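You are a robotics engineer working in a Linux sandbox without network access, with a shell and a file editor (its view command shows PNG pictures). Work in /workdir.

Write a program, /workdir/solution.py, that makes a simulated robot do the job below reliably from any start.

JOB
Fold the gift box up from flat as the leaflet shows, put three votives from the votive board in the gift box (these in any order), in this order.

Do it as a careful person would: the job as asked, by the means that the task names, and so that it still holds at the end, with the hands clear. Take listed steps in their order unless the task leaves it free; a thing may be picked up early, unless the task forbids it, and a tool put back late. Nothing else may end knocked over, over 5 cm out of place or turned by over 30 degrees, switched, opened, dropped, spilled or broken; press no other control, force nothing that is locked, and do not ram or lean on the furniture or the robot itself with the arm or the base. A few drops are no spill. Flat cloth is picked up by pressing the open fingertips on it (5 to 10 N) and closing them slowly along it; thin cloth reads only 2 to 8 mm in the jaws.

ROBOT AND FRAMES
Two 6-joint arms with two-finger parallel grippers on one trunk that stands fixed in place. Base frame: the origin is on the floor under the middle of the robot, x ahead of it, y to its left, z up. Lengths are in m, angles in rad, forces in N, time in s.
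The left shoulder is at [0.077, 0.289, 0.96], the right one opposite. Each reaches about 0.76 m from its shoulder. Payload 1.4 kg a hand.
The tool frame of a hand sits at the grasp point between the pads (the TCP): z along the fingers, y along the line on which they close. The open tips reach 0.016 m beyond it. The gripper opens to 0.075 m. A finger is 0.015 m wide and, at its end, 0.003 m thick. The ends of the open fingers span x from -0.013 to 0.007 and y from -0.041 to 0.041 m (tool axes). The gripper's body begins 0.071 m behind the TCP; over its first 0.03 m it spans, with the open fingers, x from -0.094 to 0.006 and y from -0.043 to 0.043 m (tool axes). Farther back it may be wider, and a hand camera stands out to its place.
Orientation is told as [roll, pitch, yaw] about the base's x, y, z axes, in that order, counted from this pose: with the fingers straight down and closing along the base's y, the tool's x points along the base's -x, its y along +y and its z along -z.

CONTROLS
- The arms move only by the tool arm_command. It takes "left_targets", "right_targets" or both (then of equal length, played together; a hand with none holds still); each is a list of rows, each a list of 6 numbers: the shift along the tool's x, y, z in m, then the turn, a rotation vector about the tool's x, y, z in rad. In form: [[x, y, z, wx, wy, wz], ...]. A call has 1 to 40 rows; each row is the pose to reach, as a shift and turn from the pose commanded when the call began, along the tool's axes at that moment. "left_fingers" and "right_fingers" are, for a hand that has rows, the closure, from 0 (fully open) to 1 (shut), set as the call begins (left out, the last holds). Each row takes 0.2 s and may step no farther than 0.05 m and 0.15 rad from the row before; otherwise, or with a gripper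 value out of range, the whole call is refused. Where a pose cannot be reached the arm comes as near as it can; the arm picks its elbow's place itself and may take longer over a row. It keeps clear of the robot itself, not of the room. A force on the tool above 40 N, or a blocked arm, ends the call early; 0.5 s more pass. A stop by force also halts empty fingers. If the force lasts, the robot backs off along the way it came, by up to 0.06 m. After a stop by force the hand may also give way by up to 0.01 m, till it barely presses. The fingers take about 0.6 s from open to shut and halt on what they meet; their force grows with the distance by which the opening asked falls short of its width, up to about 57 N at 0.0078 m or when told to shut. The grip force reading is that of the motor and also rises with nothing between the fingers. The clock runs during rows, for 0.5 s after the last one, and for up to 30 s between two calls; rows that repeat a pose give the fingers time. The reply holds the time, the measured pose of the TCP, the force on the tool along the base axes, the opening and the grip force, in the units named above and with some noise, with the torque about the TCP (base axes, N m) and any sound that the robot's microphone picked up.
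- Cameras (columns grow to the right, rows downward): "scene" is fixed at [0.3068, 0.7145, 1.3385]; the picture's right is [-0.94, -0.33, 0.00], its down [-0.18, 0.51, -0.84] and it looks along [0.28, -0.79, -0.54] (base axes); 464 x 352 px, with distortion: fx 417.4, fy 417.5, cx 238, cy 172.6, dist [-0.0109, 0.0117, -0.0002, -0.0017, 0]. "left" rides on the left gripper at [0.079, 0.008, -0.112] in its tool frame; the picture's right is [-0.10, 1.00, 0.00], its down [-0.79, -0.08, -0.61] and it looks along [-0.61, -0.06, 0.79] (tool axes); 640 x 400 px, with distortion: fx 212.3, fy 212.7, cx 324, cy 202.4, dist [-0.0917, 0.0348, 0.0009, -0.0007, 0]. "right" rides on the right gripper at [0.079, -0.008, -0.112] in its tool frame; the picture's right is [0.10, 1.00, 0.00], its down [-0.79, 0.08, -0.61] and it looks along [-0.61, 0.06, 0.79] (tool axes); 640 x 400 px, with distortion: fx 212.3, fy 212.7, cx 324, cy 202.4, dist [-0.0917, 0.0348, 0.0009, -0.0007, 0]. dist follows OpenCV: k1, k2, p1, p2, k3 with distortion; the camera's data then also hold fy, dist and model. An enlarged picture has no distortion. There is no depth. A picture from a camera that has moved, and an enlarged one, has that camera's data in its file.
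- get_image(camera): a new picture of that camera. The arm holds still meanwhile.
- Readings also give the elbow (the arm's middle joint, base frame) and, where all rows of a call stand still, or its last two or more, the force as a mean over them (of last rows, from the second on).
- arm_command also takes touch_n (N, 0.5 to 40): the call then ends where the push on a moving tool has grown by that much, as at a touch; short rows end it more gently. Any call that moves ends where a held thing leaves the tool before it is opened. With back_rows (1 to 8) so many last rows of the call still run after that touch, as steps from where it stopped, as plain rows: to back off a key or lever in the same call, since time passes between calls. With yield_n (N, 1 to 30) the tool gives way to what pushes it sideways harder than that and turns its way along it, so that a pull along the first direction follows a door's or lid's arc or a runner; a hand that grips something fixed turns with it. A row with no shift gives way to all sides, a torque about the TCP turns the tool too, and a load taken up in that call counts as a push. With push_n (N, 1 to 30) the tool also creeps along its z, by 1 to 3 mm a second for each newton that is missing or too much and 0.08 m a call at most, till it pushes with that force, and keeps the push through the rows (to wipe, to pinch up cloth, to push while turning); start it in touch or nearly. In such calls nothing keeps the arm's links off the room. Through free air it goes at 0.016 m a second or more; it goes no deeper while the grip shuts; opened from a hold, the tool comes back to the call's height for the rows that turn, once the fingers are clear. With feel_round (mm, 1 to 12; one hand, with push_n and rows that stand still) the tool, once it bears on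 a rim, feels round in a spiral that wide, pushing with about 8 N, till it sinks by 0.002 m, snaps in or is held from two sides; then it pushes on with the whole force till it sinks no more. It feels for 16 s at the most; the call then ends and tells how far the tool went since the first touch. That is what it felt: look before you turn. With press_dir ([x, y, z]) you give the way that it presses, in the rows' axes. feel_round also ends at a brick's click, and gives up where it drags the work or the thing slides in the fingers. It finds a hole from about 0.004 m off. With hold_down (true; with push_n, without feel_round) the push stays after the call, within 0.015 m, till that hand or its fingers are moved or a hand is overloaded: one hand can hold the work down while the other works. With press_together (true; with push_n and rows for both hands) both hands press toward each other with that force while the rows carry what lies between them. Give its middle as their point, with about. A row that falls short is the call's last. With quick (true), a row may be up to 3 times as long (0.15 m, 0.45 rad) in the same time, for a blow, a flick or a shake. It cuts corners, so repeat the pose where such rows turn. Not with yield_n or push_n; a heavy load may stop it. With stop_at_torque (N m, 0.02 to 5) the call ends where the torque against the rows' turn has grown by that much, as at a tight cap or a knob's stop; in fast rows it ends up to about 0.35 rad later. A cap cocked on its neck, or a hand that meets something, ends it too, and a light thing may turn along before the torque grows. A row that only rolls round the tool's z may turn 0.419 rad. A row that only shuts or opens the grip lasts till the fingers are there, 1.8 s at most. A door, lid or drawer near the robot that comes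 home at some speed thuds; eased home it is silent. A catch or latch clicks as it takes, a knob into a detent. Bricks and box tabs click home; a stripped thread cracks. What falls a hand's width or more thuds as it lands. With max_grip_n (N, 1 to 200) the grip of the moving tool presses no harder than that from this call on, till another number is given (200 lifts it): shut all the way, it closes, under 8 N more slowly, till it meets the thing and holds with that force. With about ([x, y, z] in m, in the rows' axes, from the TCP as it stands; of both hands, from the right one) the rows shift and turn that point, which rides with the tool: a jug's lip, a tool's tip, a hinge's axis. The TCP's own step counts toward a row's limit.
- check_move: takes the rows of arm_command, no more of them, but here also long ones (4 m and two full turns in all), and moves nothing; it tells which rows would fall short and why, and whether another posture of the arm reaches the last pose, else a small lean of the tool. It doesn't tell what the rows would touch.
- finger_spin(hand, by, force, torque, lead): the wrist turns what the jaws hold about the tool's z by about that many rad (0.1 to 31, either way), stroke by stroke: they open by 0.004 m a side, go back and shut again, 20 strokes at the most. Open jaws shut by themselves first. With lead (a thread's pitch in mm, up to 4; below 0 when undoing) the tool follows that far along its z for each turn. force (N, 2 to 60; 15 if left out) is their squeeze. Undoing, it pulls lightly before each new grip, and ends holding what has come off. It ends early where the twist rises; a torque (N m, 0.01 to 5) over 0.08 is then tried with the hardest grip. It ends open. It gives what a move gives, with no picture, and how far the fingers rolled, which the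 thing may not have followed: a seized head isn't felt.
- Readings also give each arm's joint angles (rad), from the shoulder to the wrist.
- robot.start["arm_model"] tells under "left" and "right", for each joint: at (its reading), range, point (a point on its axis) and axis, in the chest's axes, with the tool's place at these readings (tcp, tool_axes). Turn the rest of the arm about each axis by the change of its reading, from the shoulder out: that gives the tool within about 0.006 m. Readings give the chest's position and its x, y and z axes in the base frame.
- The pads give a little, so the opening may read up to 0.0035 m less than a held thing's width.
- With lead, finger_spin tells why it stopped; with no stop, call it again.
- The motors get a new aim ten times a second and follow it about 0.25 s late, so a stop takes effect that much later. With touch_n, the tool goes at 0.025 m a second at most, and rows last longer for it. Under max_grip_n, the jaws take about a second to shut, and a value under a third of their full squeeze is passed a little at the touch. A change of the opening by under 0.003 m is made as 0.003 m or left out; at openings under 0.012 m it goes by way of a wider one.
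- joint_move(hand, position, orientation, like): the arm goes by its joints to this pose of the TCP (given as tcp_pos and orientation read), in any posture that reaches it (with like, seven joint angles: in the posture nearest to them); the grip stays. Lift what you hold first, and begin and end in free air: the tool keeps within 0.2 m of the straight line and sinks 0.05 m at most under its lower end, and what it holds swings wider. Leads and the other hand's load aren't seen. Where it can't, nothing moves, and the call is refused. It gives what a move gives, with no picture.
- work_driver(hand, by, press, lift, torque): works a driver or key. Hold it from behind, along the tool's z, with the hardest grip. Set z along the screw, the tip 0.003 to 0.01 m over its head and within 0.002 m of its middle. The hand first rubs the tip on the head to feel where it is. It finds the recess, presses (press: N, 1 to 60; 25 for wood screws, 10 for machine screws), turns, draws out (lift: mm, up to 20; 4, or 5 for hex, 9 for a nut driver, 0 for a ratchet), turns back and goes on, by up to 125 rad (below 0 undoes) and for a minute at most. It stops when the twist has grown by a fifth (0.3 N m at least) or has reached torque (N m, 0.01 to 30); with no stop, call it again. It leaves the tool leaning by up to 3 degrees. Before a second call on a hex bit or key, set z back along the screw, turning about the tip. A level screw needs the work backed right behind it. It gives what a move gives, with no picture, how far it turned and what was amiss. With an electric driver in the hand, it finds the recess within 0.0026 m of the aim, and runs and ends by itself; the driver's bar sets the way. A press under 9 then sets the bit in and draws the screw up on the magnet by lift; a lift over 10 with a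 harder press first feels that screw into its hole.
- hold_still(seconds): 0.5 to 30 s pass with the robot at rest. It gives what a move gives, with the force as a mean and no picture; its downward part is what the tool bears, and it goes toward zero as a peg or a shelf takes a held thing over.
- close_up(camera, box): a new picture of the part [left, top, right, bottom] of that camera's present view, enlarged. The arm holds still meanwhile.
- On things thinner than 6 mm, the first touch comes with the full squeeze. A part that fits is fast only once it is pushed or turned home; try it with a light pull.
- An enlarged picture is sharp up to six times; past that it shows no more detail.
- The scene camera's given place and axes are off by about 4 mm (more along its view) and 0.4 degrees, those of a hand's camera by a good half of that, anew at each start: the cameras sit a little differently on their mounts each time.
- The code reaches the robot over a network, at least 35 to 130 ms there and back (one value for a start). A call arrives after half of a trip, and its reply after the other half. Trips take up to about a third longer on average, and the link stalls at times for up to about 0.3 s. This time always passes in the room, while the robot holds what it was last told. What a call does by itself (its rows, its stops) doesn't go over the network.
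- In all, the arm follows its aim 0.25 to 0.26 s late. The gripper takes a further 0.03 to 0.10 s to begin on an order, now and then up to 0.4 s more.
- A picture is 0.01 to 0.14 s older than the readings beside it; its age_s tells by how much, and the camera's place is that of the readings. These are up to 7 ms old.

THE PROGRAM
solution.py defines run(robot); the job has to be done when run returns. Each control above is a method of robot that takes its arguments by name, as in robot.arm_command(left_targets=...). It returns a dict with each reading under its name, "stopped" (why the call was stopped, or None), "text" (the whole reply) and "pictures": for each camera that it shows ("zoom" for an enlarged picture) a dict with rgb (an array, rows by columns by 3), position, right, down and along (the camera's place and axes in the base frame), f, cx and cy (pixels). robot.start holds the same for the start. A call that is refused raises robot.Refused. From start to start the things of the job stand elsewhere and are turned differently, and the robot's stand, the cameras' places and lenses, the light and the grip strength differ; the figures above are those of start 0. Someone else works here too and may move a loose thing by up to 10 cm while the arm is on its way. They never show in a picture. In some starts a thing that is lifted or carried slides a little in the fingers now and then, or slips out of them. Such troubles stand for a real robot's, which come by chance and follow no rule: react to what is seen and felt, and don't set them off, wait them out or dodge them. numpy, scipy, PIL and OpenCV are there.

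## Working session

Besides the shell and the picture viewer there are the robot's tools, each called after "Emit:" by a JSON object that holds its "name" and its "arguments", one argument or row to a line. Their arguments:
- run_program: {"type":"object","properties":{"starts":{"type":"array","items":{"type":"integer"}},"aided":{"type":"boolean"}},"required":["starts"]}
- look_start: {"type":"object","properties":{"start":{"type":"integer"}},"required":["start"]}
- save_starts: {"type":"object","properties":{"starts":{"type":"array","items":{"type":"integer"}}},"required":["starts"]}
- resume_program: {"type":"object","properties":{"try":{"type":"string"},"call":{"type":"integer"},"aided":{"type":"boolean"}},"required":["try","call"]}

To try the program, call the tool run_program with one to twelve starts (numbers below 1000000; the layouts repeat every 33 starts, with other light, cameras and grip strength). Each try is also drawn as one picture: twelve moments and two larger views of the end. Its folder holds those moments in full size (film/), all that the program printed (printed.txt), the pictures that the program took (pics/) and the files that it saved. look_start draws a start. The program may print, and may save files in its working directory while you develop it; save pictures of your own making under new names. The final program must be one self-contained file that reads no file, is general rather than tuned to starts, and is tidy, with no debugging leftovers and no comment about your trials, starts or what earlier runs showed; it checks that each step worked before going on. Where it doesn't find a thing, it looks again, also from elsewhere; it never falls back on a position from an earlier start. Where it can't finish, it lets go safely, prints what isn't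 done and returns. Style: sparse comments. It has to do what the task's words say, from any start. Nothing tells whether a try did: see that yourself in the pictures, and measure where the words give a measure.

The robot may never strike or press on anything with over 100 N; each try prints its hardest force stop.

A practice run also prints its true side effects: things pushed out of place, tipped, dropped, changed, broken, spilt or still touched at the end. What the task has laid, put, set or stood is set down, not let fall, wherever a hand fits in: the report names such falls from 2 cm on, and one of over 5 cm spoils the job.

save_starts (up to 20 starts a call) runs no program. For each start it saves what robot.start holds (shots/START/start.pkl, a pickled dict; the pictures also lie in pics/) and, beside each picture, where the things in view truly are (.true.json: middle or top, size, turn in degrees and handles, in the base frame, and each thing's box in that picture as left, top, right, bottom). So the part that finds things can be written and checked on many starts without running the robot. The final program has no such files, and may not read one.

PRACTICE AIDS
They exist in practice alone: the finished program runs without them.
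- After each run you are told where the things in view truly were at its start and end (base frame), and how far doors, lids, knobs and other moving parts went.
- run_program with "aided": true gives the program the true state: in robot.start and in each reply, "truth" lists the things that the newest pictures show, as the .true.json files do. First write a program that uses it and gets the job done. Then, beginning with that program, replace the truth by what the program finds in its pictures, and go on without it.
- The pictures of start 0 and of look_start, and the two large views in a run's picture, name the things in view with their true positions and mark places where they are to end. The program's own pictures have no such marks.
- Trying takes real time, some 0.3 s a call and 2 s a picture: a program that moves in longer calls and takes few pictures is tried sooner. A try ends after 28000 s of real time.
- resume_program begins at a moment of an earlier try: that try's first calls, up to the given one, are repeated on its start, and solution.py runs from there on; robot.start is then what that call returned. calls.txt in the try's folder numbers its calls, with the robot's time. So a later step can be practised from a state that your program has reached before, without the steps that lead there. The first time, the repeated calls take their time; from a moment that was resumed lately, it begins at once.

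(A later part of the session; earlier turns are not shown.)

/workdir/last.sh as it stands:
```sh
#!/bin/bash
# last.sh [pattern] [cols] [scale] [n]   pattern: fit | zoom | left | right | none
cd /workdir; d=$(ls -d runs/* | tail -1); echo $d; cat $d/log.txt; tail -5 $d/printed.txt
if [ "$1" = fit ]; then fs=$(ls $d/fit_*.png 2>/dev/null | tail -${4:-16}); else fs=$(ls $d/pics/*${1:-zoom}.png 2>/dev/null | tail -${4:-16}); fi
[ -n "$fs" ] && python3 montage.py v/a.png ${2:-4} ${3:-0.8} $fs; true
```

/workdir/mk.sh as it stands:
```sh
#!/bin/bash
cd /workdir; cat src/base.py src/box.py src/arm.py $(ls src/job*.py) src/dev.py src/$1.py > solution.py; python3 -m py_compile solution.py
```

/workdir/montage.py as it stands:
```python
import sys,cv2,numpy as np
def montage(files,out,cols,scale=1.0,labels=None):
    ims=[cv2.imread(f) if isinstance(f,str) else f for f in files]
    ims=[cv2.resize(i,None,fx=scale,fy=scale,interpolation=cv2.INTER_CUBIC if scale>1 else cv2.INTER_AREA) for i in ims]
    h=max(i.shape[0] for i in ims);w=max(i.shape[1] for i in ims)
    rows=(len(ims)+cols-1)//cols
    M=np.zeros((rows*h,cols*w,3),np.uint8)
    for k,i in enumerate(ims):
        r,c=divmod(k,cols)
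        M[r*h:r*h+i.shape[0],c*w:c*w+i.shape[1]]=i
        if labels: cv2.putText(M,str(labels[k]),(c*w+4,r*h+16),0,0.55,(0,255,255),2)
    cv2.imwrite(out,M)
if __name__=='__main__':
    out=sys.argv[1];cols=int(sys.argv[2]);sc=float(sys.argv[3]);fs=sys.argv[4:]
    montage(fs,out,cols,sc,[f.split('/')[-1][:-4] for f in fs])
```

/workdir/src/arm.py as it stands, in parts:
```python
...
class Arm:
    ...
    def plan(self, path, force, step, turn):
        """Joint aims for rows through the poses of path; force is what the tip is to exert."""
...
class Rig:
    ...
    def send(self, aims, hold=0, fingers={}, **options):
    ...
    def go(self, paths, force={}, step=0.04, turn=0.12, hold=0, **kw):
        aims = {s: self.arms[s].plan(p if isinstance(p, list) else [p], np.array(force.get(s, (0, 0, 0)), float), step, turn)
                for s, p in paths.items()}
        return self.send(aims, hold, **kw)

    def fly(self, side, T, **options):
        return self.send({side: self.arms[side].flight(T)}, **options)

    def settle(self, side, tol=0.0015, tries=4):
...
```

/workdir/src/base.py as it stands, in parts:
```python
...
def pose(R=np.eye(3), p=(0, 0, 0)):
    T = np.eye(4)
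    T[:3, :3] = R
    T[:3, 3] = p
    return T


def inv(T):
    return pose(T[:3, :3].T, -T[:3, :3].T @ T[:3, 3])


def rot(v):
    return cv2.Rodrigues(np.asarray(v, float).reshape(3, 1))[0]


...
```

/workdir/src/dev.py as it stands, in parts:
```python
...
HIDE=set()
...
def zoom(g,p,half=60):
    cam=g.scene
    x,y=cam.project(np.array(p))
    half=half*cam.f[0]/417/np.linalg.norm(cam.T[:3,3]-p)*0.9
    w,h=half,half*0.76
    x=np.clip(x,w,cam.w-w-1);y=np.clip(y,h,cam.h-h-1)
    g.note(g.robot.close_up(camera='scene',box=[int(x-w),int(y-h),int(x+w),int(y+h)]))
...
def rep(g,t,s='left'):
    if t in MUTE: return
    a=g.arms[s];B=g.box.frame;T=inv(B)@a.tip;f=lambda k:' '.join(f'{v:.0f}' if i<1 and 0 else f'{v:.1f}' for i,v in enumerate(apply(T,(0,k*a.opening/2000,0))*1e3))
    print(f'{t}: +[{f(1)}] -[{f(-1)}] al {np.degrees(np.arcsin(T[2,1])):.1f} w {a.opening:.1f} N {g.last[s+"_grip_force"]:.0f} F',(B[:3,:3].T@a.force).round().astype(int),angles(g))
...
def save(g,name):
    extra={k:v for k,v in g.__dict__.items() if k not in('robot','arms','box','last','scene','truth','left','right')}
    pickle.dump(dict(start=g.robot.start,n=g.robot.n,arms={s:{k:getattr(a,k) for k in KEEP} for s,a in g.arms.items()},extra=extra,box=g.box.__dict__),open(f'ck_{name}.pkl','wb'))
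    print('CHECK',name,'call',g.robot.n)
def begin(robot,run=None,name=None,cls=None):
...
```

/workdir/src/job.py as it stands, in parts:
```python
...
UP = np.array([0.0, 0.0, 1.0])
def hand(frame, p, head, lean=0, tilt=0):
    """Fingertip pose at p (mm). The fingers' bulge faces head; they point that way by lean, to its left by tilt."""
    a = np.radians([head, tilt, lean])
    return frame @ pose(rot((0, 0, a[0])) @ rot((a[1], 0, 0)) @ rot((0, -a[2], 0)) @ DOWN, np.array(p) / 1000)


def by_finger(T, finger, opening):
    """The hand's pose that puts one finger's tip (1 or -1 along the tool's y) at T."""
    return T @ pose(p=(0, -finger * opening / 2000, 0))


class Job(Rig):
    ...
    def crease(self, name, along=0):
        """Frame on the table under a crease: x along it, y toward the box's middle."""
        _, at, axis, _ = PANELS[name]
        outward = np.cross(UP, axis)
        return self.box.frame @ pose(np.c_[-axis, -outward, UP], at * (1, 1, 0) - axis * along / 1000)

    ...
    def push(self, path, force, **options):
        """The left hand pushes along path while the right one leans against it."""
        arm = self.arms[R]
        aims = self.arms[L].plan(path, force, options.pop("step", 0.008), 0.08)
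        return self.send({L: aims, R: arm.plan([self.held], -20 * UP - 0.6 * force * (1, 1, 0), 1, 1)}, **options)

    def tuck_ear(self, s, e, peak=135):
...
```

```bash
cd /workdir && cat src/arm.py src/job.py src/dev.py src/e28.py
```

```text
class Trouble(Exception):
    pass


FRICTION = np.radians([0.27, 0.9, 0.68, 0.7, 0.8, 0.65])
STIFFNESS = np.array([80.0, 80.0, 80.0, 10.0, 10.0, 10.0])
MOST_SHIFT, MOST_TURN = 0.132, 0.45
TIP = np.array([0.0, 0.0, 0.016])
WIDE = 75.0


class Arm:
    """One arm. Poses are those of the fingertips' middle, corrected for the joints' offsets."""

    def __init__(self, side, start):
        self.side = side
        self.chain = Chain(start["arm_model"][side], np.array(start["chest position"]))
        self.offset = np.zeros(6)
        self.note(start)
        self.rest()
        self.way = np.zeros(6)
        self.camera = inv(self.read) @ Cam(start["pictures"][side]).T

    def note(self, r):
        s = self.side
        self.read = pose(rpy(*r[s + "_orientation"]), r[s + "_tcp_pos"])
        self.q = self.chain.solve(self.read, np.array(r[s + "_joint angles"])[self.chain.keep], -0.1)[0]
        self.force = np.array(r[s + "_wrist_force"])
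        self.opening = r[s + "_opening"] * 1000

    def rest(self):
        self.sent, self.aim, self.goal = self.read.copy(), self.q.copy(), self.q.copy()

    def tip_at(self, q):
        return self.chain.forward(q + self.offset)[0] @ pose(p=TIP)

    @property
    def tip(self):
        return self.tip_at(self.q)

    def joints_for(self, T, q=None):
        """Joints for a fingertip pose, sought from q or from an easy posture; None where it is out of reach."""
        if q is None:
            d = T[:3, 3] - self.chain.point[0]
            q = np.array([-np.arctan2(d[1], d[0]), 0.6, 1.6, 1.0, np.pi / 2, 0])
        q, miss = self.chain.solve(T @ pose(p=-TIP), q + self.offset, 0.06)
        return q - self.offset if miss < 0.001 else None

    def can(self, *poses):
        q = None
        for T in poses:
            q = self.joints_for(T, q)
            if q is None or q[2] < 0.5:
                return False
        return True

    def lead(self, q, force):
        """How far the aim has to lie beyond q to overcome friction and exert the force, as far as the arm allows."""
        T, axes, points = self.chain.forward(q + self.offset)
        at = TIP + (force[3:] if len(force) > 3 else 0)
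        give = np.cross(axes, apply(T, at) - points) @ force[:3] / STIFFNESS
        while True:
            lead = give + FRICTION * self.way
            if (np.linalg.norm(lead @ np.cross(axes, T[:3, 3] - points)) < MOST_SHIFT
                    and np.linalg.norm(lead @ axes) < MOST_TURN):
                return lead
            give *= 0.98

    def follow(self, track, force):
        aims, mark = [], self.goal
        for q in track:
            moved = np.abs(q - mark) > 0.002
            self.way, mark = np.where(moved, np.sign(q - mark), self.way), np.where(moved, q, mark)
            aims.append(q + self.lead(q, force))
        self.goal = track[-1]
        return aims

    def plan(self, path, force, step, turn):
        """Joint aims for rows through the poses of path; force is what the tip is to exert."""
        A, track = self.tip_at(self.goal), [self.goal]
        for B in path:
            n = int(np.ceil(max(np.linalg.norm(B[:3, 3] - A[:3, 3]) / step,
                                np.linalg.norm(rotvec(A[:3, :3].T @ B[:3, :3])) / turn, 1e-6)))
            for i in range(n):
                track.append(self.joints_for(between(A, B, (i + 1) / n), track[-1]))
                if track[-1] is None:
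                    raise Trouble(f"a place is out of the {self.side} arm's reach")
            A = B
        return self.follow(track[1:], force)

    def flight(self, T):
        """Joint aims for a way through free air, on which the fingertips keep their height."""
        end = self.joints_for(T)
        if end is None:
            raise Trouble(f"a place is out of the {self.side} arm's reach")
        A, track = self.tip_at(self.goal), []
        for s in np.linspace(0, 1, int(np.abs((end - self.goal) * (3, 3, 3, 1, 1, 1)).max() / 0.14) + 2)[1:]:
            q = self.goal + s * (end - self.goal)
            straight = self.joints_for(pose(self.tip_at(q)[:3, :3], A[:3, 3] + s * (T[:3, 3] - A[:3, 3])), q)
            track.append(q if straight is None else straight)
        return self.follow(track, np.zeros(3))


class Rig:
    def __init__(self, robot):
        self.robot = robot
        self.arms = {s: Arm(s, robot.start) for s in SIDES}
        self.box = Belief()
        self.note(robot.start)

    def note(self, r):
        if "left_tcp_pos" in r:
            self.last = r
            for a in self.arms.values():
                a.note(r)
        if 'truth' in r: self.truth = r['truth']  #DEV
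        return r

    def send(self, aims, hold=0, fingers={}, **options):
        n = max(len(a) for a in aims.values())
        rows = {}
        for s, a in aims.items():
            arm = self.arms[s]
            rows[s] = [arm.sent] + [arm.chain.forward(q)[0] for q in a + a[-1:] * (n - len(a))]
            arm.aim = a[-1]
        fine = {s: [] for s in aims}
        for i in range(n):
            d = [inv(rows[s][i]) @ rows[s][i + 1] for s in aims]
            k = int(max(max(np.linalg.norm(T[:3, 3]) / 0.048, np.linalg.norm(rotvec(T[:3, :3])) / 0.147) for T in d)) + 1
            for s in aims:
                fine[s] += [between(rows[s][i], rows[s][i + 1], (j + 1) / k) for j in range(k)]
        for s in aims:
            fine[s] += fine[s][-1:] * hold
        for k in range(0, len(fine[s]), 40):
            args = dict(options, **{s + "_fingers": float(np.clip(1 - v / WIDE, 0, 1)) for s, v in fingers.items()})
            for s in aims:
                rel = [inv(self.arms[s].sent) @ T for T in fine[s][k:k + 40]]
                args[s + "_targets"] = [np.r_[T[:3, 3], rotvec(T[:3, :3])].tolist() for T in rel]
            r = self.note(self.robot.arm_command(**args))
            for s in aims:
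                self.arms[s].sent = fine[s][k:k + 40][-1]
            for line in r['text'].split('\n'):  #DEV
                if not line.startswith(('left_','right_','time','chest','stops so')) and 'joints allow' not in line: print('  TEXT',line[:300])  #DEV
            if "out of reach" in r["text"]:
                raise Trouble("an arm fell short of its aim")
            if r["stopped"]:
                for s in aims:
                    self.arms[s].rest()
                break
        return r

    def go(self, paths, force={}, step=0.04, turn=0.12, hold=0, **kw):
        aims = {s: self.arms[s].plan(p if isinstance(p, list) else [p], np.array(force.get(s, (0, 0, 0)), float), step, turn)
                for s, p in paths.items()}
        return self.send(aims, hold, **kw)

    def fly(self, side, T, **options):
        return self.send({side: self.arms[side].flight(T)}, **options)

    def settle(self, side, tol=0.0015, tries=4):
        a = self.arms[side]
        want = a.tip_at(a.goal)
        for _ in range(tries):
            if np.linalg.norm(a.tip[:3, 3] - want[:3, 3]) < tol:
                return True
            e = a.goal - a.q
            move = np.abs(e) > np.radians([0.1, 0.12, 0.12, 0.25, 0.25, 0.5])
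            same = np.sign(e) == a.way
            aim = np.where(move, np.where(same, a.aim + 0.8 * e, a.q + 0.8 * e + 0.9 * FRICTION * np.sign(e)), a.aim)
            a.way = np.where(move, np.sign(e), a.way)
            self.send({side: [aim]}, 1)
        return False

    def view(self, side):
        r = self.note(self.robot.get_image(camera=side))
        return View(Cam(r["pictures"][side]), self.arms[side])

    def look(self, side, view=None):
        """Updates the belief from a picture; returns how many outline points agree with it."""
        view, box = view or self.view(side), self.box
        box.x[PLAY] = 0
        box.forget(PLAY, 0.003)
        sigma = np.sqrt(np.diag(box.cov))
        loose = [i for i in PLACE + list(CREASE.values()) if sigma[i] > (0.008 if i < 2 else 0.1)]
        starts = [box.x.copy()]
        doubt = max(CREASE.values(), key=lambda i: sigma[i])
        if sigma[doubt] > 0.15:
            starts += [box.x + k * sigma[doubt] * (np.arange(len(sigma)) == doubt) for k in (-1.3, 1.3)]
        reaches = (24, 14, 8, 4, 3) if sigma[OFFSET[side]].min() > 0.015 else (10, 6, 4, 3)
        fits = [box.refine(view, box.climb(view, x, loose, sigma[loose].clip(0, 0.2))[0] if loose else x, reaches) for x in starts]
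        x, cov, count = max(fits, key=lambda f: f[2])
        if count >= 30:
            box.x, box.cov = x, cov
            for s, arm in self.arms.items():
                arm.offset = x[OFFSET[s]] + x[PLAY] * (s == side)
        dev_look(self, view, x, count)  #DEV
        return count


L, R = SIDES
UP = np.array([0.0, 0.0, 1.0])


def hand(frame, p, head, lean=0, tilt=0):
    """Fingertip pose at p (mm). The fingers' bulge faces head; they point that way by lean, to its left by tilt."""
    a = np.radians([head, tilt, lean])
    return frame @ pose(rot((0, 0, a[0])) @ rot((a[1], 0, 0)) @ rot((0, -a[2], 0)) @ DOWN, np.array(p) / 1000)


def by_finger(T, finger, opening):
    """The hand's pose that puts one finger's tip (1 or -1 along the tool's y) at T."""
    return T @ pose(p=(0, -finger * opening / 2000, 0))


class Job(Rig):
    def find_blank(self):
        view, box = self.view(L), self.box
        box.x[2] = 0.74
        found = []
        for y in (0.0, 0.15, 0.3):
            for yaw in (-120, -90, -60):
                x = box.x.copy()
                x[PLACE] = 0.46, y, np.radians(yaw)
                found.append(box.climb(view, x, PLACE, (0.04, 0.04, 0.2), 2))
        box.x = max(found, key=lambda f: f[1])[0]
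        box.x[3] = box.x[3] % np.pi - np.pi
        box.forget(PLACE, (0.03, 0.03, 0.11))
        self.look(L, view)
        self.calibrate(L, (((-40, -40, 170), 80, 15), ((-50, -50, 110), 20, 15), ((-20, -50, 90), 130, 15), ((-50, -40, 60), 40, 0)))

    def calibrate(self, side, stands):
        views = []
        for stand in stands:
            self.go({side: hand(self.box.frame, *stand)}, fingers={side: WIDE}, max_grip_n=200)
            views.append(self.view(side))
            self.look(side, views[-1])
        print('tips', [v.fingertips().ravel().round(1) for v in views])  #DEV
        self.box.sight_fingers(views)

    def crease(self, name, along=0):
        """Frame on the table under a crease: x along it, y toward the box's middle."""
        _, at, axis, _ = PANELS[name]
        outward = np.cross(UP, axis)
        return self.box.frame @ pose(np.c_[-axis, -outward, UP], at * (1, 1, 0) - axis * along / 1000)

    def finger_in(self, frame, finger):
        arm = self.arms[L]
        return apply(inv(frame) @ arm.tip, (0, finger * arm.opening / 2000, 0)) * 1000

    def rim(self, name):
        """How far out from a crease and how high the free edge beyond it is, in mm."""
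        last = ("inner", name[1]) if name[0] != "wall" else name
        outline = PANELS[last][3]
        edge = outline[2:].mean(0) if last == ("wall", 1) else outline[:2].mean(0) if last == ("wall", -1) else outline[1:3].mean(0)
        p = apply(inv(self.crease(name)) @ panel_frames(self.box.x)[NAMES.index(last)], edge) * 1000
        return -p[1], p[2]

    def stroke(self, name, along, inner, lean, roll, squeeze, close=False):
        """One finger holds the card down inside a crease, the other takes the panel's edge; the hand rolls over."""
        arm, K = self.arms[L], self.crease(name, along)
        edge, height = self.rim(name)
        opening = min(WIDE - 0.5, edge + 24)
        y = min(18, opening - edge - 3.5)

        def at(y, z, tilt, opening):
            return by_finger(hand(K, (0, y, z), 90 - 90 * inner, lean, inner * tilt), inner, opening)

        def press(down, inward, share):
            return {L: np.r_[K[:3, 1] * inward - UP * down, 0, inner * (share - 0.5) * arm.opening / 1000, 0]}

        above = 13 + max(height, 0)
        self.go({L: [at(y, above + 20, 3, opening), at(y, above, 3, opening)]}, step=0.02, fingers={L: opening}, max_grip_n=200)
        self.look(L)
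        K = self.crease(name, along)
        self.go({L: at(y, 8, 3, opening)}, step=0.01)
        self.settle(L, 0.001); rep(self,'hover')  #DEV
        self.go({L: at(y, -1, 3, opening)}, step=0.003)
        z = self.finger_in(K, inner)[2]
        self.go({L: at(y, z, 3, opening)}, press(28, 2, 0.85)); rep(self,'press')  #DEV
        self.go({L: at(y, z, 3, y + edge)}, press(28, 4, 0.85), fingers={L: 0}, max_grip_n=squeeze, hold=4); rep(self,'shut')  #DEV
        y = self.finger_in(K, inner)[1]
        for tilt, down, inward, turn in ((roll * 0.5, 28, 3.5, 0.04), (roll, 28, 3.5, 0.025)):
            self.go({L: at(y, z, -tilt, arm.opening - 1.5)}, press(down, inward, 1.1), turn=turn); rep(self,'roll')  #DEV
        for _ in range(4 if close else 0):
            before = arm.opening
            self.go({L: at(self.finger_in(K, inner)[1], z, -roll, max(arm.opening - 10, 2))}, press(18, 3, 1.0), fingers={L: 0}, max_grip_n=squeeze + 8); rep(self,'close')  #DEV
            if arm.opening < 25 or arm.opening > before - 1:
                break
        shut = arm.opening
        y = self.finger_in(K, inner)[1]
        self.go({L: at(y, z, -roll, WIDE)}, press(20, -1, 1.0), fingers={L: WIDE}, step=0.015, max_grip_n=200); rep(self,'open')  #DEV
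        y = self.finger_in(K, inner)[1]
        self.go({L: at(y, z, -roll, WIDE)}, press(3, -1, 1.0))
        self.go({L: [at(y, z + 12, -roll, WIDE), at(y + 5, 75, -3, WIDE)]}, step=0.03); rep(self,'off')  #DEV
        self.box.forget(PLACE, (0.012, 0.012, 0.06))
        return shut

    def stance(self, name, inner, alongs, roll):
        """The place along a crease and the lean that leave the hand the most roll, up to the one asked."""
        while True:
            for lean in (3, 10, 18):
                for along in alongs:
                    K = self.crease(name, along)
                    poses = [by_finger(hand(K, (0, 14, 3), 90 - 90 * inner, lean, inner * t), inner, 66) for t in (3, -roll - 4)]
                    if self.arms[L].can(*poses):
                        return along, lean, roll
            roll -= 3
            if roll < 9:
                raise RuntimeError("crease out of reach")

    def grip(self, side, newtons, below):
        """Shuts the jaws where they are and waits until they stop."""
        arm = self.arms[side]
        for _ in range(4):
            before = arm.opening
            self.send({side: [arm.aim]}, 4, {side: 0}, max_grip_n=newtons)
            if arm.opening < below or arm.opening > before - 0.5:
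                break
        return arm.opening

    def overfold(self, name, along, inner, lean, length, peak, tilt):
        """Takes a half raised panel by its edge, presses it over, and brings it back upright, still held."""
        arm, K = self.arms[L], self.crease(name, along)
        angle, radius = np.radians(self.box.angle(*name) - 2), length - 8

        def at(y, z, tilt):
            return hand(K, (0, y, z), 90 - 90 * inner, lean, inner * tilt)

        def arc(degrees):
            return at(-radius * np.cos(np.radians(degrees)), 1 + radius * np.sin(np.radians(degrees)), -tilt)

        def press(down, inward):
            return {L: K[:3, 1] * inward - UP * down}

        y, z = -radius * np.cos(angle), length * np.sin(angle) - 8
        self.go({L: [at(y, z + 35, 0), at(y, z, 0)]}, fingers={L: 30}, step=0.015, max_grip_n=200)
        self.settle(L)
        self.grip(L, 20, 4); rep(self,'pinch')  #DEV
        self.go({L: arc(85)}, press(8, 3), step=0.008); rep(self,'up')  #DEV
        self.go({L: [arc(110), arc(130)]}, press(14, 5), step=0.008, fingers={L: 0}, max_grip_n=12); rep(self,'over')  #DEV
        for down in (20, 25, 29):
            self.go({L: arc(peak)}, press(down, 4), step=0.008, fingers={L: 0}, max_grip_n=8); rep(self,'down')  #DEV
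            if self.finger_in(K, -inner)[2] < 3 + radius * np.sin(np.radians(peak)):
                break
        self.go({L: [arc(125), arc(100), at(-2, radius + 3, 0)]}, press(3, 0), step=0.012, fingers={L: 0}, max_grip_n=15); rep(self,'back')  #DEV
        return inv(self.box.frame) @ at(-2, radius + 3, 0)

    def set_down(self, held, frame):
        """Slides the box, held by the hand at the box-frame pose held, to frame and lets go."""
        arm, box = self.arms[L], self.box
        self.go({L: frame @ held}, step=0.015, turn=0.06)
        self.settle(L, 0.003); rep(self,'moved')  #DEV
        T = arm.tip @ inv(held)
        box.x[PLACE] = T[0, 3], T[1, 3], np.arctan2(T[1, 0], T[0, 0])
        box.forget(PLACE, (0.01, 0.01, 0.07))
        self.go({L: arm.tip_at(arm.goal)}, fingers={L: 35}, max_grip_n=200)
        self.go({L: pose(p=(0, 0, 0.04)) @ arm.tip_at(arm.goal)})

    def take_wall(self, s, u):
        """Pinches an upright long wall near its top; returns the hand's pose in the box frame."""
        box = self.box
        v = s * (56.5 + 45 * np.cos(np.radians(box.angle("wall", s))))
        self.go({L: [hand(box.frame, (u, v, z), 0, 3) for z in (85, 36)]}, step=0.02, fingers={L: 30}, max_grip_n=200)
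        self.settle(L, 0.002)
        self.grip(L, 20, 4)
        return hand(np.eye(4), (u, s * 57.5, 36), 0, 3)

    def raise_wall(self, s, frame):
        name, box = ("wall", s), self.box
        alongs = [-s * u for u in (-40, -65, -85, 0, 40)]
        for attempt in range(10):
            angle = box.angle(*name)
            if angle > 80:
                break
            along, lean, roll = self.stance(name, -s, alongs, 15 if angle > 45 else 27)
            print('stroke', round(angle), along, lean, roll)  #DEV
            if angle > 45:
                self.set_down(self.overfold(name, along, -s, lean, 53, 150, roll), frame)
                box.expect(name, 83, 10)
                for e in (-1, 1):
                    box.expect(("ear", s, e), -8, 8)
            else:
                self.stroke(name, along, -s, lean, roll, 12, angle >= 25)
                box.expect(name, min(angle + 15, 60), 15)
            self.go({L: hand(box.frame, (-70, s * 65, 80), 5, 10)})
            if self.look(L) < 30 or box.x[0] < 0.335: raise RuntimeError('lost')

    def hold(self, u=45):
        """The right hand takes the front wall and presses the box to the table."""
        arm, box = self.arms[R], self.box

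        def at(z):
            return hand(box.frame, (u, -57 - z * np.cos(np.radians(box.angle("wall", -1))), z), 180, 33)

        self.fly(R, at(100), fingers={R: 32}, max_grip_n=200)
        self.look(R)
        self.go({R: [at(60), at(18)]}, step=0.015)
        self.settle(R, 0.002)
        self.grip(R, 30, 4); rep(self,'gripped',R)  #DEV
        self.held = arm.tip
        self.send({R: [q for share in (0.25, 0.5, 0.75, 1) for q in arm.plan([self.held], share * -20 * UP, 1, 1)]}); rep(self,'held',R)  #DEV

    def push(self, path, force, **options):
        """The left hand pushes along path while the right one leans against it."""
        arm = self.arms[R]
        aims = self.arms[L].plan(path, force, options.pop("step", 0.008), 0.08)
        return self.send({L: aims, R: arm.plan([self.held], -20 * UP - 0.6 * force * (1, 1, 0), 1, 1)}, **options)

    def tuck_ear(self, s, e, peak=135):
        box, name = self.box, ("ear", s, e)
        B = box.frame
        hinge = np.array([e * 99.8, s * (56.5 + 25 * np.cos(np.radians(box.angle("wall", s))))])

        def ways(degrees):
            c, n = np.cos(np.radians(degrees)), np.sin(np.radians(degrees))
            return np.array([e * c, -s * n]), np.array([-e * n, -s * c])

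        def at(degrees, z=24, gap=0):
            out, onward = ways(degrees)
            return hand(B, np.r_[hinge + 36 * out - (6 + gap) * onward + (e * 4, 0), z], 90 - 90 * e, -15)

        start = box.angle(*name)
        self.fly(L, at(start, 85, 16), fingers={L: 0}, max_grip_n=10)
        self.go({L: at(start, 24, 16)}, step=0.015)
        for stop in (45, 90, peak):
            if stop > start:
                force = B[:3, :2] @ ways(stop)[1] * 0.12 * np.radians(0.4 * stop + 9) / 0.036
                self.push([at(a) for a in np.arange(stop, max(stop - 45, start), -15)[::-1]], force); rep(self,f'ear{stop}')  #DEV
        self.go({L: [at(peak - 30), at(75, 24, 8), at(75, 75, 8)]}, step=0.02)
        box.expect(name, 0.6 * (peak - 15), 10)

np.set_printoptions(suppress=True,linewidth=200)
import builtins,os,pickle,glob
_log=open('log.txt','w')
def print(*a): builtins.print(*a,file=_log,flush=True)
def tbox(g):
    b=[t for t in g.truth if t['name']=='gift box'][0]
    y=b['yaw'] if b['yaw']<0 else b['yaw']-180
    return pose(rot([0,0,np.radians(y)]),[b['centre'][0],b['centre'][1],0.74])
HIDE=set()
def angles(g):
    if not hasattr(g,'truth'): return ''
    d={''.join(w[0] for w in t['name'].split()[2:]):t['now'] for t in g.truth if 'now' in t}
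    b=[t for t in g.truth if t['name']=='gift box']
    return ' '.join(f'{k}={v:.0f}' for k,v in sorted(d.items()) if abs(v)>0.9 and k not in HIDE)+(f" box {b[0]['centre'][0]:.3f} {b[0]['centre'][1]:.3f} {b[0]['yaw']:.0f}"+(f" t{b[0]['tilt']}" if b[0]['tilt'] else '') if b else '')
def tang(g,name):
    t=[t['now'] for t in g.truth if t['name']=='gift box '+name]
    return t[0] if t else np.nan
def short(k): return k[0][0]+''.join('-+'[i>0] for i in k[1:])
def overlay(view,x,k=1):
    im=cv2.resize(view.cam.rgb[:,:,::-1],None,fx=k,fy=k,interpolation=cv2.INTER_CUBIC)
    fr=inv(view.place(x)[0])@panel_frames(x)
    for T,(_,_,_,o) in zip(fr,PANELS.values()):
        P=np.vstack([np.linspace(a,b,8) for a,b in zip(o,np.roll(o,-1,0))]);q=apply(T,P)
        if q[:,2].min()>.02: cv2.polylines(im,[np.round(((view.cam.pixels(q)+.5)*k-.5)*8).astype(np.int32)],True,(0,255,255),1,cv2.LINE_AA,3)
    for h in view.edges(x,3)[3]: cv2.circle(im,tuple(int(v) for v in np.round((h+.5)*k-.5)),1,(0,0,255),-1)
    return im
QUIET=[False];MUTE=set()
def dev_look(g,view,x,count):
    n=g.robot.n;cv2.imwrite(f'fit_{n:04d}.png',overlay(view,x))
    sg=np.sqrt(np.diag(g.box.cov))
    if not QUIET[0]: print(f'  look#{n}',view.arm.side[0],count,f'{x[0]:.3f} {x[1]:.3f} {x[2]:.3f} {np.degrees(x[3]):.1f}',' '.join(f'{short(k)}={np.degrees(x[i]):.0f}'+(f'~{np.degrees(sg[i]):.0f}' if sg[i]>.035 else '') for k,i in CREASE.items() if abs(x[i])>.02),'| T',angles(g))
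def zoom(g,p,half=60):
    cam=g.scene
    x,y=cam.project(np.array(p))
    half=half*cam.f[0]/417/np.linalg.norm(cam.T[:3,3]-p)*0.9
    w,h=half,half*0.76
    x=np.clip(x,w,cam.w-w-1);y=np.clip(y,h,cam.h-h-1)
    g.note(g.robot.close_up(camera='scene',box=[int(x-w),int(y-h),int(x+w),int(y+h)]))
def tips(g,s,w=100):
    g.note(g.robot.close_up(camera=s,box=[320-w,int(185-w*.62),320+w,int(185+w*.62)]))
def rep(g,t,s='left'):
    if t in MUTE: return
    a=g.arms[s];B=g.box.frame;T=inv(B)@a.tip;f=lambda k:' '.join(f'{v:.0f}' if i<1 and 0 else f'{v:.1f}' for i,v in enumerate(apply(T,(0,k*a.opening/2000,0))*1e3))
    print(f'{t}: +[{f(1)}] -[{f(-1)}] al {np.degrees(np.arcsin(T[2,1])):.1f} w {a.opening:.1f} N {g.last[s+"_grip_force"]:.0f} F',(B[:3,:3].T@a.force).round().astype(int),angles(g))
class Counted:
    def __init__(s,robot,n=0): s._r=robot;s.n=n;s.start=robot.start;s.Refused=robot.Refused
    def __getattr__(s,k):
        f=getattr(s._r,k)
        def call(*a,**kw):
            s.n+=1;return f(*a,**kw)
        return call
KEEP=('offset','aim','sent','goal','way')
def save(g,name):
    extra={k:v for k,v in g.__dict__.items() if k not in('robot','arms','box','last','scene','truth','left','right')}
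    pickle.dump(dict(start=g.robot.start,n=g.robot.n,arms={s:{k:getattr(a,k) for k in KEEP} for s,a in g.arms.items()},extra=extra,box=g.box.__dict__),open(f'ck_{name}.pkl','wb'))
    print('CHECK',name,'call',g.robot.n)
def begin(robot,run=None,name=None,cls=None):
    robot=Counted(robot);cls=cls or globals().get('Job',Rig)
    if run is None:
        g=cls(robot);g.scene=Cam(robot.start['pictures']['scene']);return g
    d=pickle.load(open(glob.glob(f'/workdir/runs/{run}*/ck_{name}.pkl')[0],'rb'))
    now=robot.start;robot.start=d['start'];robot.n=d['n']
    g=cls(robot);g.note(now);g.scene=Cam(robot.start['pictures']['scene']);g.box.__dict__.update(d['box']);g.__dict__.update(d['extra'])
    for s,a in g.arms.items(): a.__dict__.update(d['arms'][s])
    return g
def tname(k):
    lr=lambda e:'left' if e<0 else 'right';fb=lambda s:'front' if s<0 else 'back'
    if k[0]=='wall': return fb(k[1])+' wall'
    if k[0]=='ear': return f'{lr(k[2])} {fb(k[1])} ear'
    return lr(k[1])+{'outer':' outer wall','top':' wall top','inner':' inner wall'}[k[0]]
FLIP=[False]
def sync(g,spread=2):
    g.note(g.robot.get_image(camera='scene'))
    for k in CREASE:
        t=tang(g,tname((k[0],)+tuple(-i for i in k[1:]) if FLIP[0] else k))
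        if t==t: g.box.expect(k,t,spread)
def run(robot):
    g=begin(robot,'058','ears');robot=g.robot;HIDE.update(["rbe","rfe"])
    name=('outer',-1);K=g.crease(name,8);arm=g.arms[L];box=g.box;ra=g.arms[R]
    def at(r,z,gam,w,f=-1): return by_finger(hand(K,(0,-r,z),180,0,-gam),f,w)
    def F(i,d): return K[:3,1]*i-UP*d
    def d(a): return np.array([np.cos(np.radians(a)),np.sin(np.radians(a))])
    def spot(c1,c2,c3,rho): return (0,1.4)+53.1*d(c1)+6.9*d(c1+c2)+rho*d(c1+c2+c3)+2*d(c1+c2+c3-90)
    B=g.box.frame;P=B@pose(p=(0.045,0,0))
    g.go({L:at(120,80,25,0)})
    for s in(-1,1): g.tuck_ear(s,-1,140)
    g.fly(L,at(130,65,30,70,1),fingers={L:70},max_grip_n=200)
    up=pose(p=(0,0,0.033))@P@pose(rot((0,np.radians(4),0)))@inv(P)@g.held
    g.go({R:g.held})
    g.go({R:up},step=0.012);g.settle(R,0.003,2);rep(g,'lifted',R)
    g.go({L:[at(122,25,30,70,1),at(110,5,30,70,1),at(98,5,30,70,1)]},step=0.01);g.settle(L);rep(g,'under')
    g.go({R:g.held},step=0.008);rep(g,'down',R)
    g.send({R: [q for share in (0.25, 0.5, 0.75, 1) for q in g.arms[R].plan([g.held], share * -20 * UP, 1, 1)]}); rep(g,'held',R);rep(g,'landed')
    save(g,'under')
    for r,z in((95,22),(87,38),(73,53),(56,65),(38,74),(18,80),(-5,81)):
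        g.push([at(r,z,30,70,1)],F(0.5,-1));rep(g,f'{r:.0f},{z:.0f}')
    for c in((90,45,12),(87,80,12),(85,100,14)):
        r,z=spot(*c,24);f=3.5*d(sum(c)+90)
        g.push([at(r,z,25,70,1)],F(-min(f[0],0),-f[1]));rep(g,f'{c} {r:.0f},{z:.0f}')
    g.go({L:[at(-20,85,25,70,1),at(20,110,25,70,1),at(120,100,20,70,1)]},step=.02);rep(g,'off')
    zoom(g,K[:3,3]+(0,0,.05),100)
    save(g,'bent')
    for c,gam,w in(((45,45,-12),20,44),((60,60,5),20,44),((75,80,10),20,44),((85,100,14),20,44),((85,98,35),15,38),((87,95,55),10,30)):
        r,z=spot(*c,24);f=3.5*d(sum(c)+90)*(c[0]>70)
        g.push([at(r,z,gam,w)],F(-min(f[0],0),-f[1]),fingers={L:w},max_grip_n=200);rep(g,f'{c} {r:.0f},{z:.0f}')
    zoom(g,K[:3,3]+(0,0,.05),100)
    save(g,'over')
    for w,gam,N in((18,5,15),(10,0,35)):
        g.push([at(2-w,22,gam,w)],F(1,4),fingers={L:w-8},max_grip_n=N,hold=4);rep(g,f'w{w}')
    zoom(g,K[:3,3]+(0,0,.05),100)
    save(g,'shut')
```

```bash
cd /workdir && cat > src/e29.py <<'EOF'
def run(robot):
    g=begin(robot,'062','under');robot=g.robot;HIDE.update(["rbe","rfe"])
    name=('outer',-1);K=g.crease(name,8);arm=g.arms[L];box=g.box;ra=g.arms[R]
    def at(r,z,gam,w,f=-1): return by_finger(hand(K,(0,-r,z),180,0,-gam),f,w)
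    def F(i,d): return K[:3,1]*i-UP*d
    def d(a): return np.array([np.cos(np.radians(a)),np.sin(np.radians(a))])
    def spot(c1,c2,c3,rho): return (0,1.4)+53.1*d(c1)+6.9*d(c1+c2)+rho*d(c1+c2+c3)+2*d(c1+c2+c3-90)
    g.push([at(r,z,30,70,1) for r,z in((95,22),(87,38),(73,53),(56,68),(38,80),(18,88))],F(0.5,-1));rep(g,'18')
    g.push([at(0,92,30,70,1)],F(1,-1));rep(g,'0')
    save(g,'up')
    for r,z,fi,fd in((-5,92,3,-1),(-10,92,4.5,-1),(-15,90,5,0),(-22,86,4.5,1),(-29,79,3.5,2),(-35,70,2.5,3),(-38,60,1,3.5),(-38,50,0,3.5)):
        g.push([at(r,z,30,70,1)],F(fi,fd));rep(g,f'{r:.0f},{z:.0f}')
    zoom(g,K[:3,3]+(0,0,.05),100)
    save(g,'c2')
EOF
./mk.sh e29
```

```text
(no output)
```

Emit:
{"name": "resume_program", "arguments": {
  "try": "062_start12",
  "call": 309,
  "aided": true
}}

```text
start 12: the program ran to its end; ended at 469 s after 11 calls; force stops 0; side effects: fair box front is still touched; fair box left inner is still touched; picture: runs/063_start12/film.png
truly, at the start (base frame, m): gift box middle [0.442, 0.194, 0.741], turned -88.0 degrees; votive middle [0.404, -0.104, 0.769], turned -88.0 degrees; gift box inside top [0.446, 0.194, 0.743], turned -88.0 degrees; votive middle [0.578, -0.098, 0.769], turned -88.0 degrees; votive middle [0.491, -0.101, 0.769], turned -88.0 degrees; gift box front wall middle [0.359, 0.191, 0.741], turned to -0.0 degrees (shut 90.0, open 0.0); gift box right front ear middle [0.365, 0.066, 0.741], turned to -0.0 degrees (shut 90.0, open 0.0); gift box left front ear middle [0.355, 0.315, 0.741], turned to -0.0 degrees (shut 90.0, open 0.0); gift box right outer wall middle [0.447, 0.064, 0.741], turned to 0.0 degrees (shut 90.0, open 0.0); gift box right wall top middle [0.449, 0.034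, 0.741], turned to -0.0 degrees (shut 90.0, open 0.0); gift box left outer wall middle [0.436, 0.324, 0.741], turned to 0.0 degrees (shut 90.0, open 0.0); gift box right inner wall middle [0.45, 0.005, 0.741], turned to -0.0 degrees (shut 90.0, open 0.0); gift box left wall top middle [0.435, 0.354, 0.741], turned to -0.0 degrees (shut 90.0, open 0.0); gift box back wall middle [0.525, 0.198, 0.741], turned to -0.0 degrees (shut 90.0, open 0.0); gift box left inner wall middle [0.434, 0.383, 0.741], turned to -0.0 degrees (shut 90.0, open 0.0); gift box right back ear middle [0.529, 0.073, 0.741], turned to -0.0 degrees (shut 90.0, open 0.0)
truly, at the end (base frame, m): gift box middle [0.379, 0.186, 0.741], turned -96.0 degrees; votive middle [0.404, -0.104, 0.769], turned -88.0 degrees; gift box inside top [0.383, 0.186, 0.743], turned -96.0 degrees; votive middle [0.578, -0.098, 0.769], turned -88.0 degrees; votive middle [0.491, -0.101, 0.769], turned -88.0 degrees; gift box left inner wall middle [0.386, 0.258, 0.794], turned to 48.9 degrees (shut 90.0, open 0.0); gift box front wall middle [0.323, 0.192, 0.768], turned to 89.9 degrees (shut 90.0, open 0.0); gift box left wall top middle [0.389, 0.286, 0.797], turned to 51.9 degrees (shut 90.0, open 0.0); gift box right front ear middle [0.307, 0.069, 0.767], turned to -8.7 degrees (shut 90.0, open 0.0); gift box left outer wall middle [0.389, 0.289, 0.768], turned to 90.5 degrees (shut 90.0, open 0.0); gift box left front ear middle [0.357, 0.289, 0.767], turned to 90.1 degrees (shut 90.0, open 0.0); gift box left back ear middle [0.43, 0.278, 0.773], turned to 98.7 degrees (shut 90.0, open 0.0); gift box right outer wall middle [0.366, 0.057, 0.742], turned to 0.7 degrees (shut 90.0, open 0.0); gift box back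 wall middle [0.444, 0.18, 0.767], turned to 71.4 degrees (shut 90.0, open 0.0); gift box right wall top middle [0.363, 0.027, 0.742], turned to 0.0 degrees (shut 90.0, open 0.0); gift box right back ear middle [0.432, 0.056, 0.765], turned to -2.9 degrees (shut 90.0, open 0.0)
truly, parts that move: gift box front wall turns from 90 (shut) to 0 (open) degrees: -0 at the start, -0 to 90.2 on the way, 89.9 at the end; gift box right front ear turns from 90 (shut) to 0 (open) degrees: -0 at the start, -8.8 to -0 on the way, -8.7 at the end; gift box left front ear turns from 90 (shut) to 0 (open) degrees: -0 at the start, -0 to 172 on the way, 90.1 at the end; gift box right outer wall turns from 90 (shut) to 0 (open) degrees: 0 at the start, 0 to 0.8 on the way, 0.7 at the end; gift box right wall top turns from 90 (shut) to 0 (open) degrees: -0 at the start, -0 to -0 on the way, 0 at the end; gift box left outer wall turns from 90 (shut) to 0 (open) degrees: 0 at the start, -0.1 to 90.6 on the way, 90.5 at the end; gift box right inner wall turns from 90 (shut) to 0 (open) degrees: -0 at the start, -0 to -0 on the way, -0 at the end; gift box left wall top turns from 90 (shut) to 0 (open) degrees: -0 at the start, -0 to 59.6 on the way, 51.9 at the end
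```

```bash
cd /workdir && ./last.sh zoom 2 1
```

```text
runs/063_start12
18: +[-124.4 -9.2 85.7] -[-62.9 -9.0 120.3] al -29.4 w 70.6 N 1 F [-3  2 -1] bw=71 fw=90 lbe=82 lfe=88 liw=6 low=70 lwt=7 box 0.379 0.186 -96
0: +[-103.0 -9.4 89.4] -[-41.9 -9.0 124.8] al -30.1 w 70.6 N 1 F [-2  3 -1] bw=71 fw=90 lbe=87 lfe=89 liw=6 low=85 lwt=7 box 0.379 0.186 -96
CHECK up call 311
-5,92: +[-91.0 -10.4 92.0] -[-30.6 -9.9 128.5] al -31.2 w 70.6 N 1 F [-3  2  0] bw=71 fw=90 lbe=91 lfe=90 liw=7 low=90 lwt=9 box 0.379 0.186 -96
-10,92: +[-82.9 -10.1 93.1] -[-22.8 -9.4 130.2] al -31.7 w 70.6 N 1 F [-3  2 -1] bw=71 fw=90 lbe=92 lfe=90 liw=12 low=90 lwt=14 box 0.379 0.186 -96
-15,90: +[-78.4 -10.2 90.8] -[-18.5 -9.3 128.1] al -31.9 w 70.6 N 1 F [-4  3  0] bw=71 fw=90 lbe=92 lfe=90 liw=13 low=91 lwt=20 box 0.379 0.186 -96
-22,86: +[-72.4 -9.6 87.4] -[-12.5 -8.9 124.7] al -32.0 w 70.6 N 1 F [-4  3  0] bw=71 fw=90 lbe=93 lfe=90 liw=13 low=91 lwt=29 box 0.379 0.186 -96
-29,79: +[-65.7 -9.4 80.0] -[-6.0 -8.8 117.1] al -31.9 w 70.3 N 0 F [-2  0  2] bw=71 fw=90 lbe=96 lfe=90 liw=13 low=90 lwt=43 box 0.379 0.186 -96
-35,70: +[-60.4 -8.9 70.7] -[-0.6 -8.7 107.8] al -31.8 w 70.3 N 0 F [-1  0  3] bw=71 fw=90 lbe=100 lfe=90 liw=13 low=90 lwt=57 box 0.379 0.186 -96
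-38,60: +[-58.7 -8.5 62.1] -[1.2 -8.0 99.0] al -31.6 w 70.3 N 0 F [-1  0  5] bw=72 fw=90 lbe=101 lfe=90 liw=24 low=90 lwt=60 box 0.379 0.186 -96
-38,50: +[-59.6 -8.5 53.4] -[0.3 -8.1 89.8] al -31.2 w 70.1 N 0 F [0 0 5] bw=71 fw=90 lbe=99 lfe=90 liw=48 low=90 lwt=52 box 0.379 0.186 -96
CHECK c2 call 320
```

```bash
cd /workdir && cat > src/e30.py <<'EOF'
def run(robot):
    g=begin(robot,'062','under');robot=g.robot;HIDE.update(["rbe","rfe"])
    name=('outer',-1);K=g.crease(name,8);arm=g.arms[L];box=g.box;ra=g.arms[R]
    def at(r,z,gam,w,f=-1): return by_finger(hand(K,(0,-r,z),180,0,-gam),f,w)
    def F(i,d): return K[:3,1]*i-UP*d
    def d(a): return np.array([np.cos(np.radians(a)),np.sin(np.radians(a))])
    def spot(c1,c2,c3,rho): return (0,1.4)+53.1*d(c1)+6.9*d(c1+c2)+rho*d(c1+c2+c3)+2*d(c1+c2+c3-90)
    g.push([at(r,z,30,70,1) for r,z in((95,22),(87,38),(73,53),(56,65))],F(0.5,-1));rep(g,'56')
    g.go({L:[at(80,70,30,70,1),at(110,95,30,70,1),at(125,75,30,44),at(80,65,30,44)]},step=.02,fingers={L:70});rep(g,'x')
    g.push([at(75,62,30,44)],F(0,0),fingers={L:44});rep(g,'x')
    zoom(g,K[:3,3]+(0,0,.05),100)
EOF
cat > src/e30.py <<'EOF'
def run(robot):
    g=begin(robot,'058','ears');robot=g.robot;HIDE.update(["rbe","rfe"])
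    name=('outer',-1);K=g.crease(name,8);arm=g.arms[L];box=g.box;ra=g.arms[R]
    def at(r,z,gam,w,f=-1): return by_finger(hand(K,(0,-r,z),180,0,-gam),f,w)
    def F(i,d): return K[:3,1]*i-UP*d
    def d(a): return np.array([np.cos(np.radians(a)),np.sin(np.radians(a))])
    def spot(c1,c2,c3,rho): return (0,1.4)+53.1*d(c1)+6.9*d(c1+c2)+rho*d(c1+c2+c3)+2*d(c1+c2+c3-90)
    B=g.box.frame;P=B@pose(p=(0.045,0,0))
    g.go({L:at(120,80,25,0)})
    for s in(-1,1): g.tuck_ear(s,-1,140)
    g.fly(L,at(130,65,30,0),fingers={L:0},max_grip_n=10)
    up=pose(p=(0,0,0.033))@P@pose(rot((0,np.radians(4),0)))@inv(P)@g.held
    g.go({R:g.held})
    g.go({R:up},step=0.012);g.settle(R,0.003,2);rep(g,'lifted',R)
    g.go({L:[at(126,25,30,0),at(114,5,30,0),at(98,5,30,0)]},step=0.01);g.settle(L);rep(g,'under')
    g.go({R:g.held},step=0.008);rep(g,'down',R)
    g.send({R: [q for share in (0.25, 0.5, 0.75, 1) for q in g.arms[R].plan([g.held], share * -20 * UP, 1, 1)]}); rep(g,'held',R);rep(g,'landed')
    save(g,'under')
    g.push([at(r,z,30,0) for r,z in((95,22),(87,38),(73,53),(58,62))],F(0.5,-1));rep(g,'58')
    g.push([at(38,73,30,44)],F(0.5,-1),fingers={L:44},max_grip_n=200);rep(g,'38')
    g.push([at(18,75,30,44),at(3,75,30,44)],F(1.5,-1));rep(g,'3')
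    save(g,'up')
    for c2,f in((5,5),(15,7),(30,7),(45,7),(60,8),(75,9),(90,10),(100,12)):
        r,z=spot(91,c2,min(c2,10),14);n=f*d(90+c2+90)
        g.push([at(r,z,28,44)],F(max(-n[0],2.5),-n[1]));rep(g,f'{c2}: {r:.0f},{z:.0f}')
    zoom(g,K[:3,3]+(0,0,.05),100)
    save(g,'c2')
EOF
./mk.sh e30
```

```text
(no output)
```

Emit:
{"name": "resume_program", "arguments": {
  "try": "062_start12",
  "call": 286,
  "aided": true
}}

```text
start 12: the program ran to its end; ended at 470 s after 35 calls; force stops 0; side effects: fair box front is still touched; fair box left inner is still touched; picture: runs/064_start12/film.png
truly, at the start (base frame, m): gift box middle [0.442, 0.194, 0.741], turned -88.0 degrees; votive middle [0.404, -0.104, 0.769], turned -88.0 degrees; gift box inside top [0.446, 0.194, 0.743], turned -88.0 degrees; votive middle [0.578, -0.098, 0.769], turned -88.0 degrees; votive middle [0.491, -0.101, 0.769], turned -88.0 degrees; gift box front wall middle [0.359, 0.191, 0.741], turned to -0.0 degrees (shut 90.0, open 0.0); gift box right front ear middle [0.365, 0.066, 0.741], turned to -0.0 degrees (shut 90.0, open 0.0); gift box left front ear middle [0.355, 0.315, 0.741], turned to -0.0 degrees (shut 90.0, open 0.0); gift box right outer wall middle [0.447, 0.064, 0.741], turned to 0.0 degrees (shut 90.0, open 0.0); gift box right wall top middle [0.449, 0.034, 0.741], turned to -0.0 degrees (shut 90.0, open 0.0); gift box left outer wall middle [0.436, 0.324, 0.741], turned to 0.0 degrees (shut 90.0, open 0.0); gift box right inner wall middle [0.45, 0.005, 0.741], turned to -0.0 degrees (shut 90.0, open 0.0); gift box left wall top middle [0.435, 0.354, 0.741], turned to -0.0 degrees (shut 90.0, open 0.0); gift box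 back wall middle [0.525, 0.198, 0.741], turned to -0.0 degrees (shut 90.0, open 0.0); gift box left inner wall middle [0.434, 0.383, 0.741], turned to -0.0 degrees (shut 90.0, open 0.0); gift box right back ear middle [0.529, 0.073, 0.741], turned to -0.0 degrees (shut 90.0, open 0.0)
truly, at the end (base frame, m): gift box middle [0.376, 0.18, 0.741], turned -96.0 degrees; votive middle [0.404, -0.104, 0.769], turned -88.0 degrees; gift box inside top [0.38, 0.179, 0.743], turned -96.0 degrees; votive middle [0.578, -0.098, 0.769], turned -88.0 degrees; votive middle [0.491, -0.101, 0.769], turned -88.0 degrees; gift box left wall top middle [0.387, 0.279, 0.797], turned to 38.5 degrees (shut 90.0, open 0.0); gift box left outer wall middle [0.387, 0.282, 0.768], turned to 90.7 degrees (shut 90.0, open 0.0); gift box left inner wall middle [0.384, 0.254, 0.788], turned to 78.0 degrees (shut 90.0, open 0.0); gift box left front ear middle [0.355, 0.279, 0.766], turned to 97.7 degrees (shut 90.0, open 0.0); gift box left back ear middle [0.429, 0.272, 0.774], turned to 95.3 degrees (shut 90.0, open 0.0); gift box front wall middle [0.321, 0.185, 0.768], turned to 90.8 degrees (shut 90.0, open 0.0); gift box right front ear middle [0.304, 0.062, 0.767], turned to -8.7 degrees (shut 90.0, open 0.0); gift box right outer wall middle [0.363, 0.05, 0.742], turned to 0.8 degrees (shut 90.0, open 0.0); gift box right wall top middle [0.36, 0.021, 0.742], turned to 0.0 degrees (shut 90.0, open 0.0); gift box back wall middle [0.442, 0.173, 0.766], turned to 69.4 degrees (shut 90.0, open 0.0); gift box right back ear middle [0.43, 0.049, 0.765], turned to -2.9 degrees (shut 90.0, open 0.0)
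truly, parts that move: gift box front wall turns from 90 (shut) to 0 (open) degrees: -0 at the start, -0 to 90.9 on the way, 90.8 at the end; gift box right front ear turns from 90 (shut) to 0 (open) degrees: -0 at the start, -8.8 to -0 on the way, -8.7 at the end; gift box left front ear turns from 90 (shut) to 0 (open) degrees: -0 at the start, -0 to 172 on the way, 97.7 at the end; gift box right outer wall turns from 90 (shut) to 0 (open) degrees: 0 at the start, 0 to 0.9 on the way, 0.8 at the end; gift box right wall top turns from 90 (shut) to 0 (open) degrees: -0 at the start, -0 to -0 on the way, 0 at the end; gift box left outer wall turns from 90 (shut) to 0 (open) degrees: 0 at the start, 0 to 90.8 on the way, 90.7 at the end; gift box right inner wall turns from 90 (shut) to 0 (open) degrees: -0 at the start, -0 to -0 on the way, -0 at the end; gift box left wall top turns from 90 (shut) to 0 (open) degrees: -0 at the start, -0 to 57.9 on the way, 38.5 at the end
```

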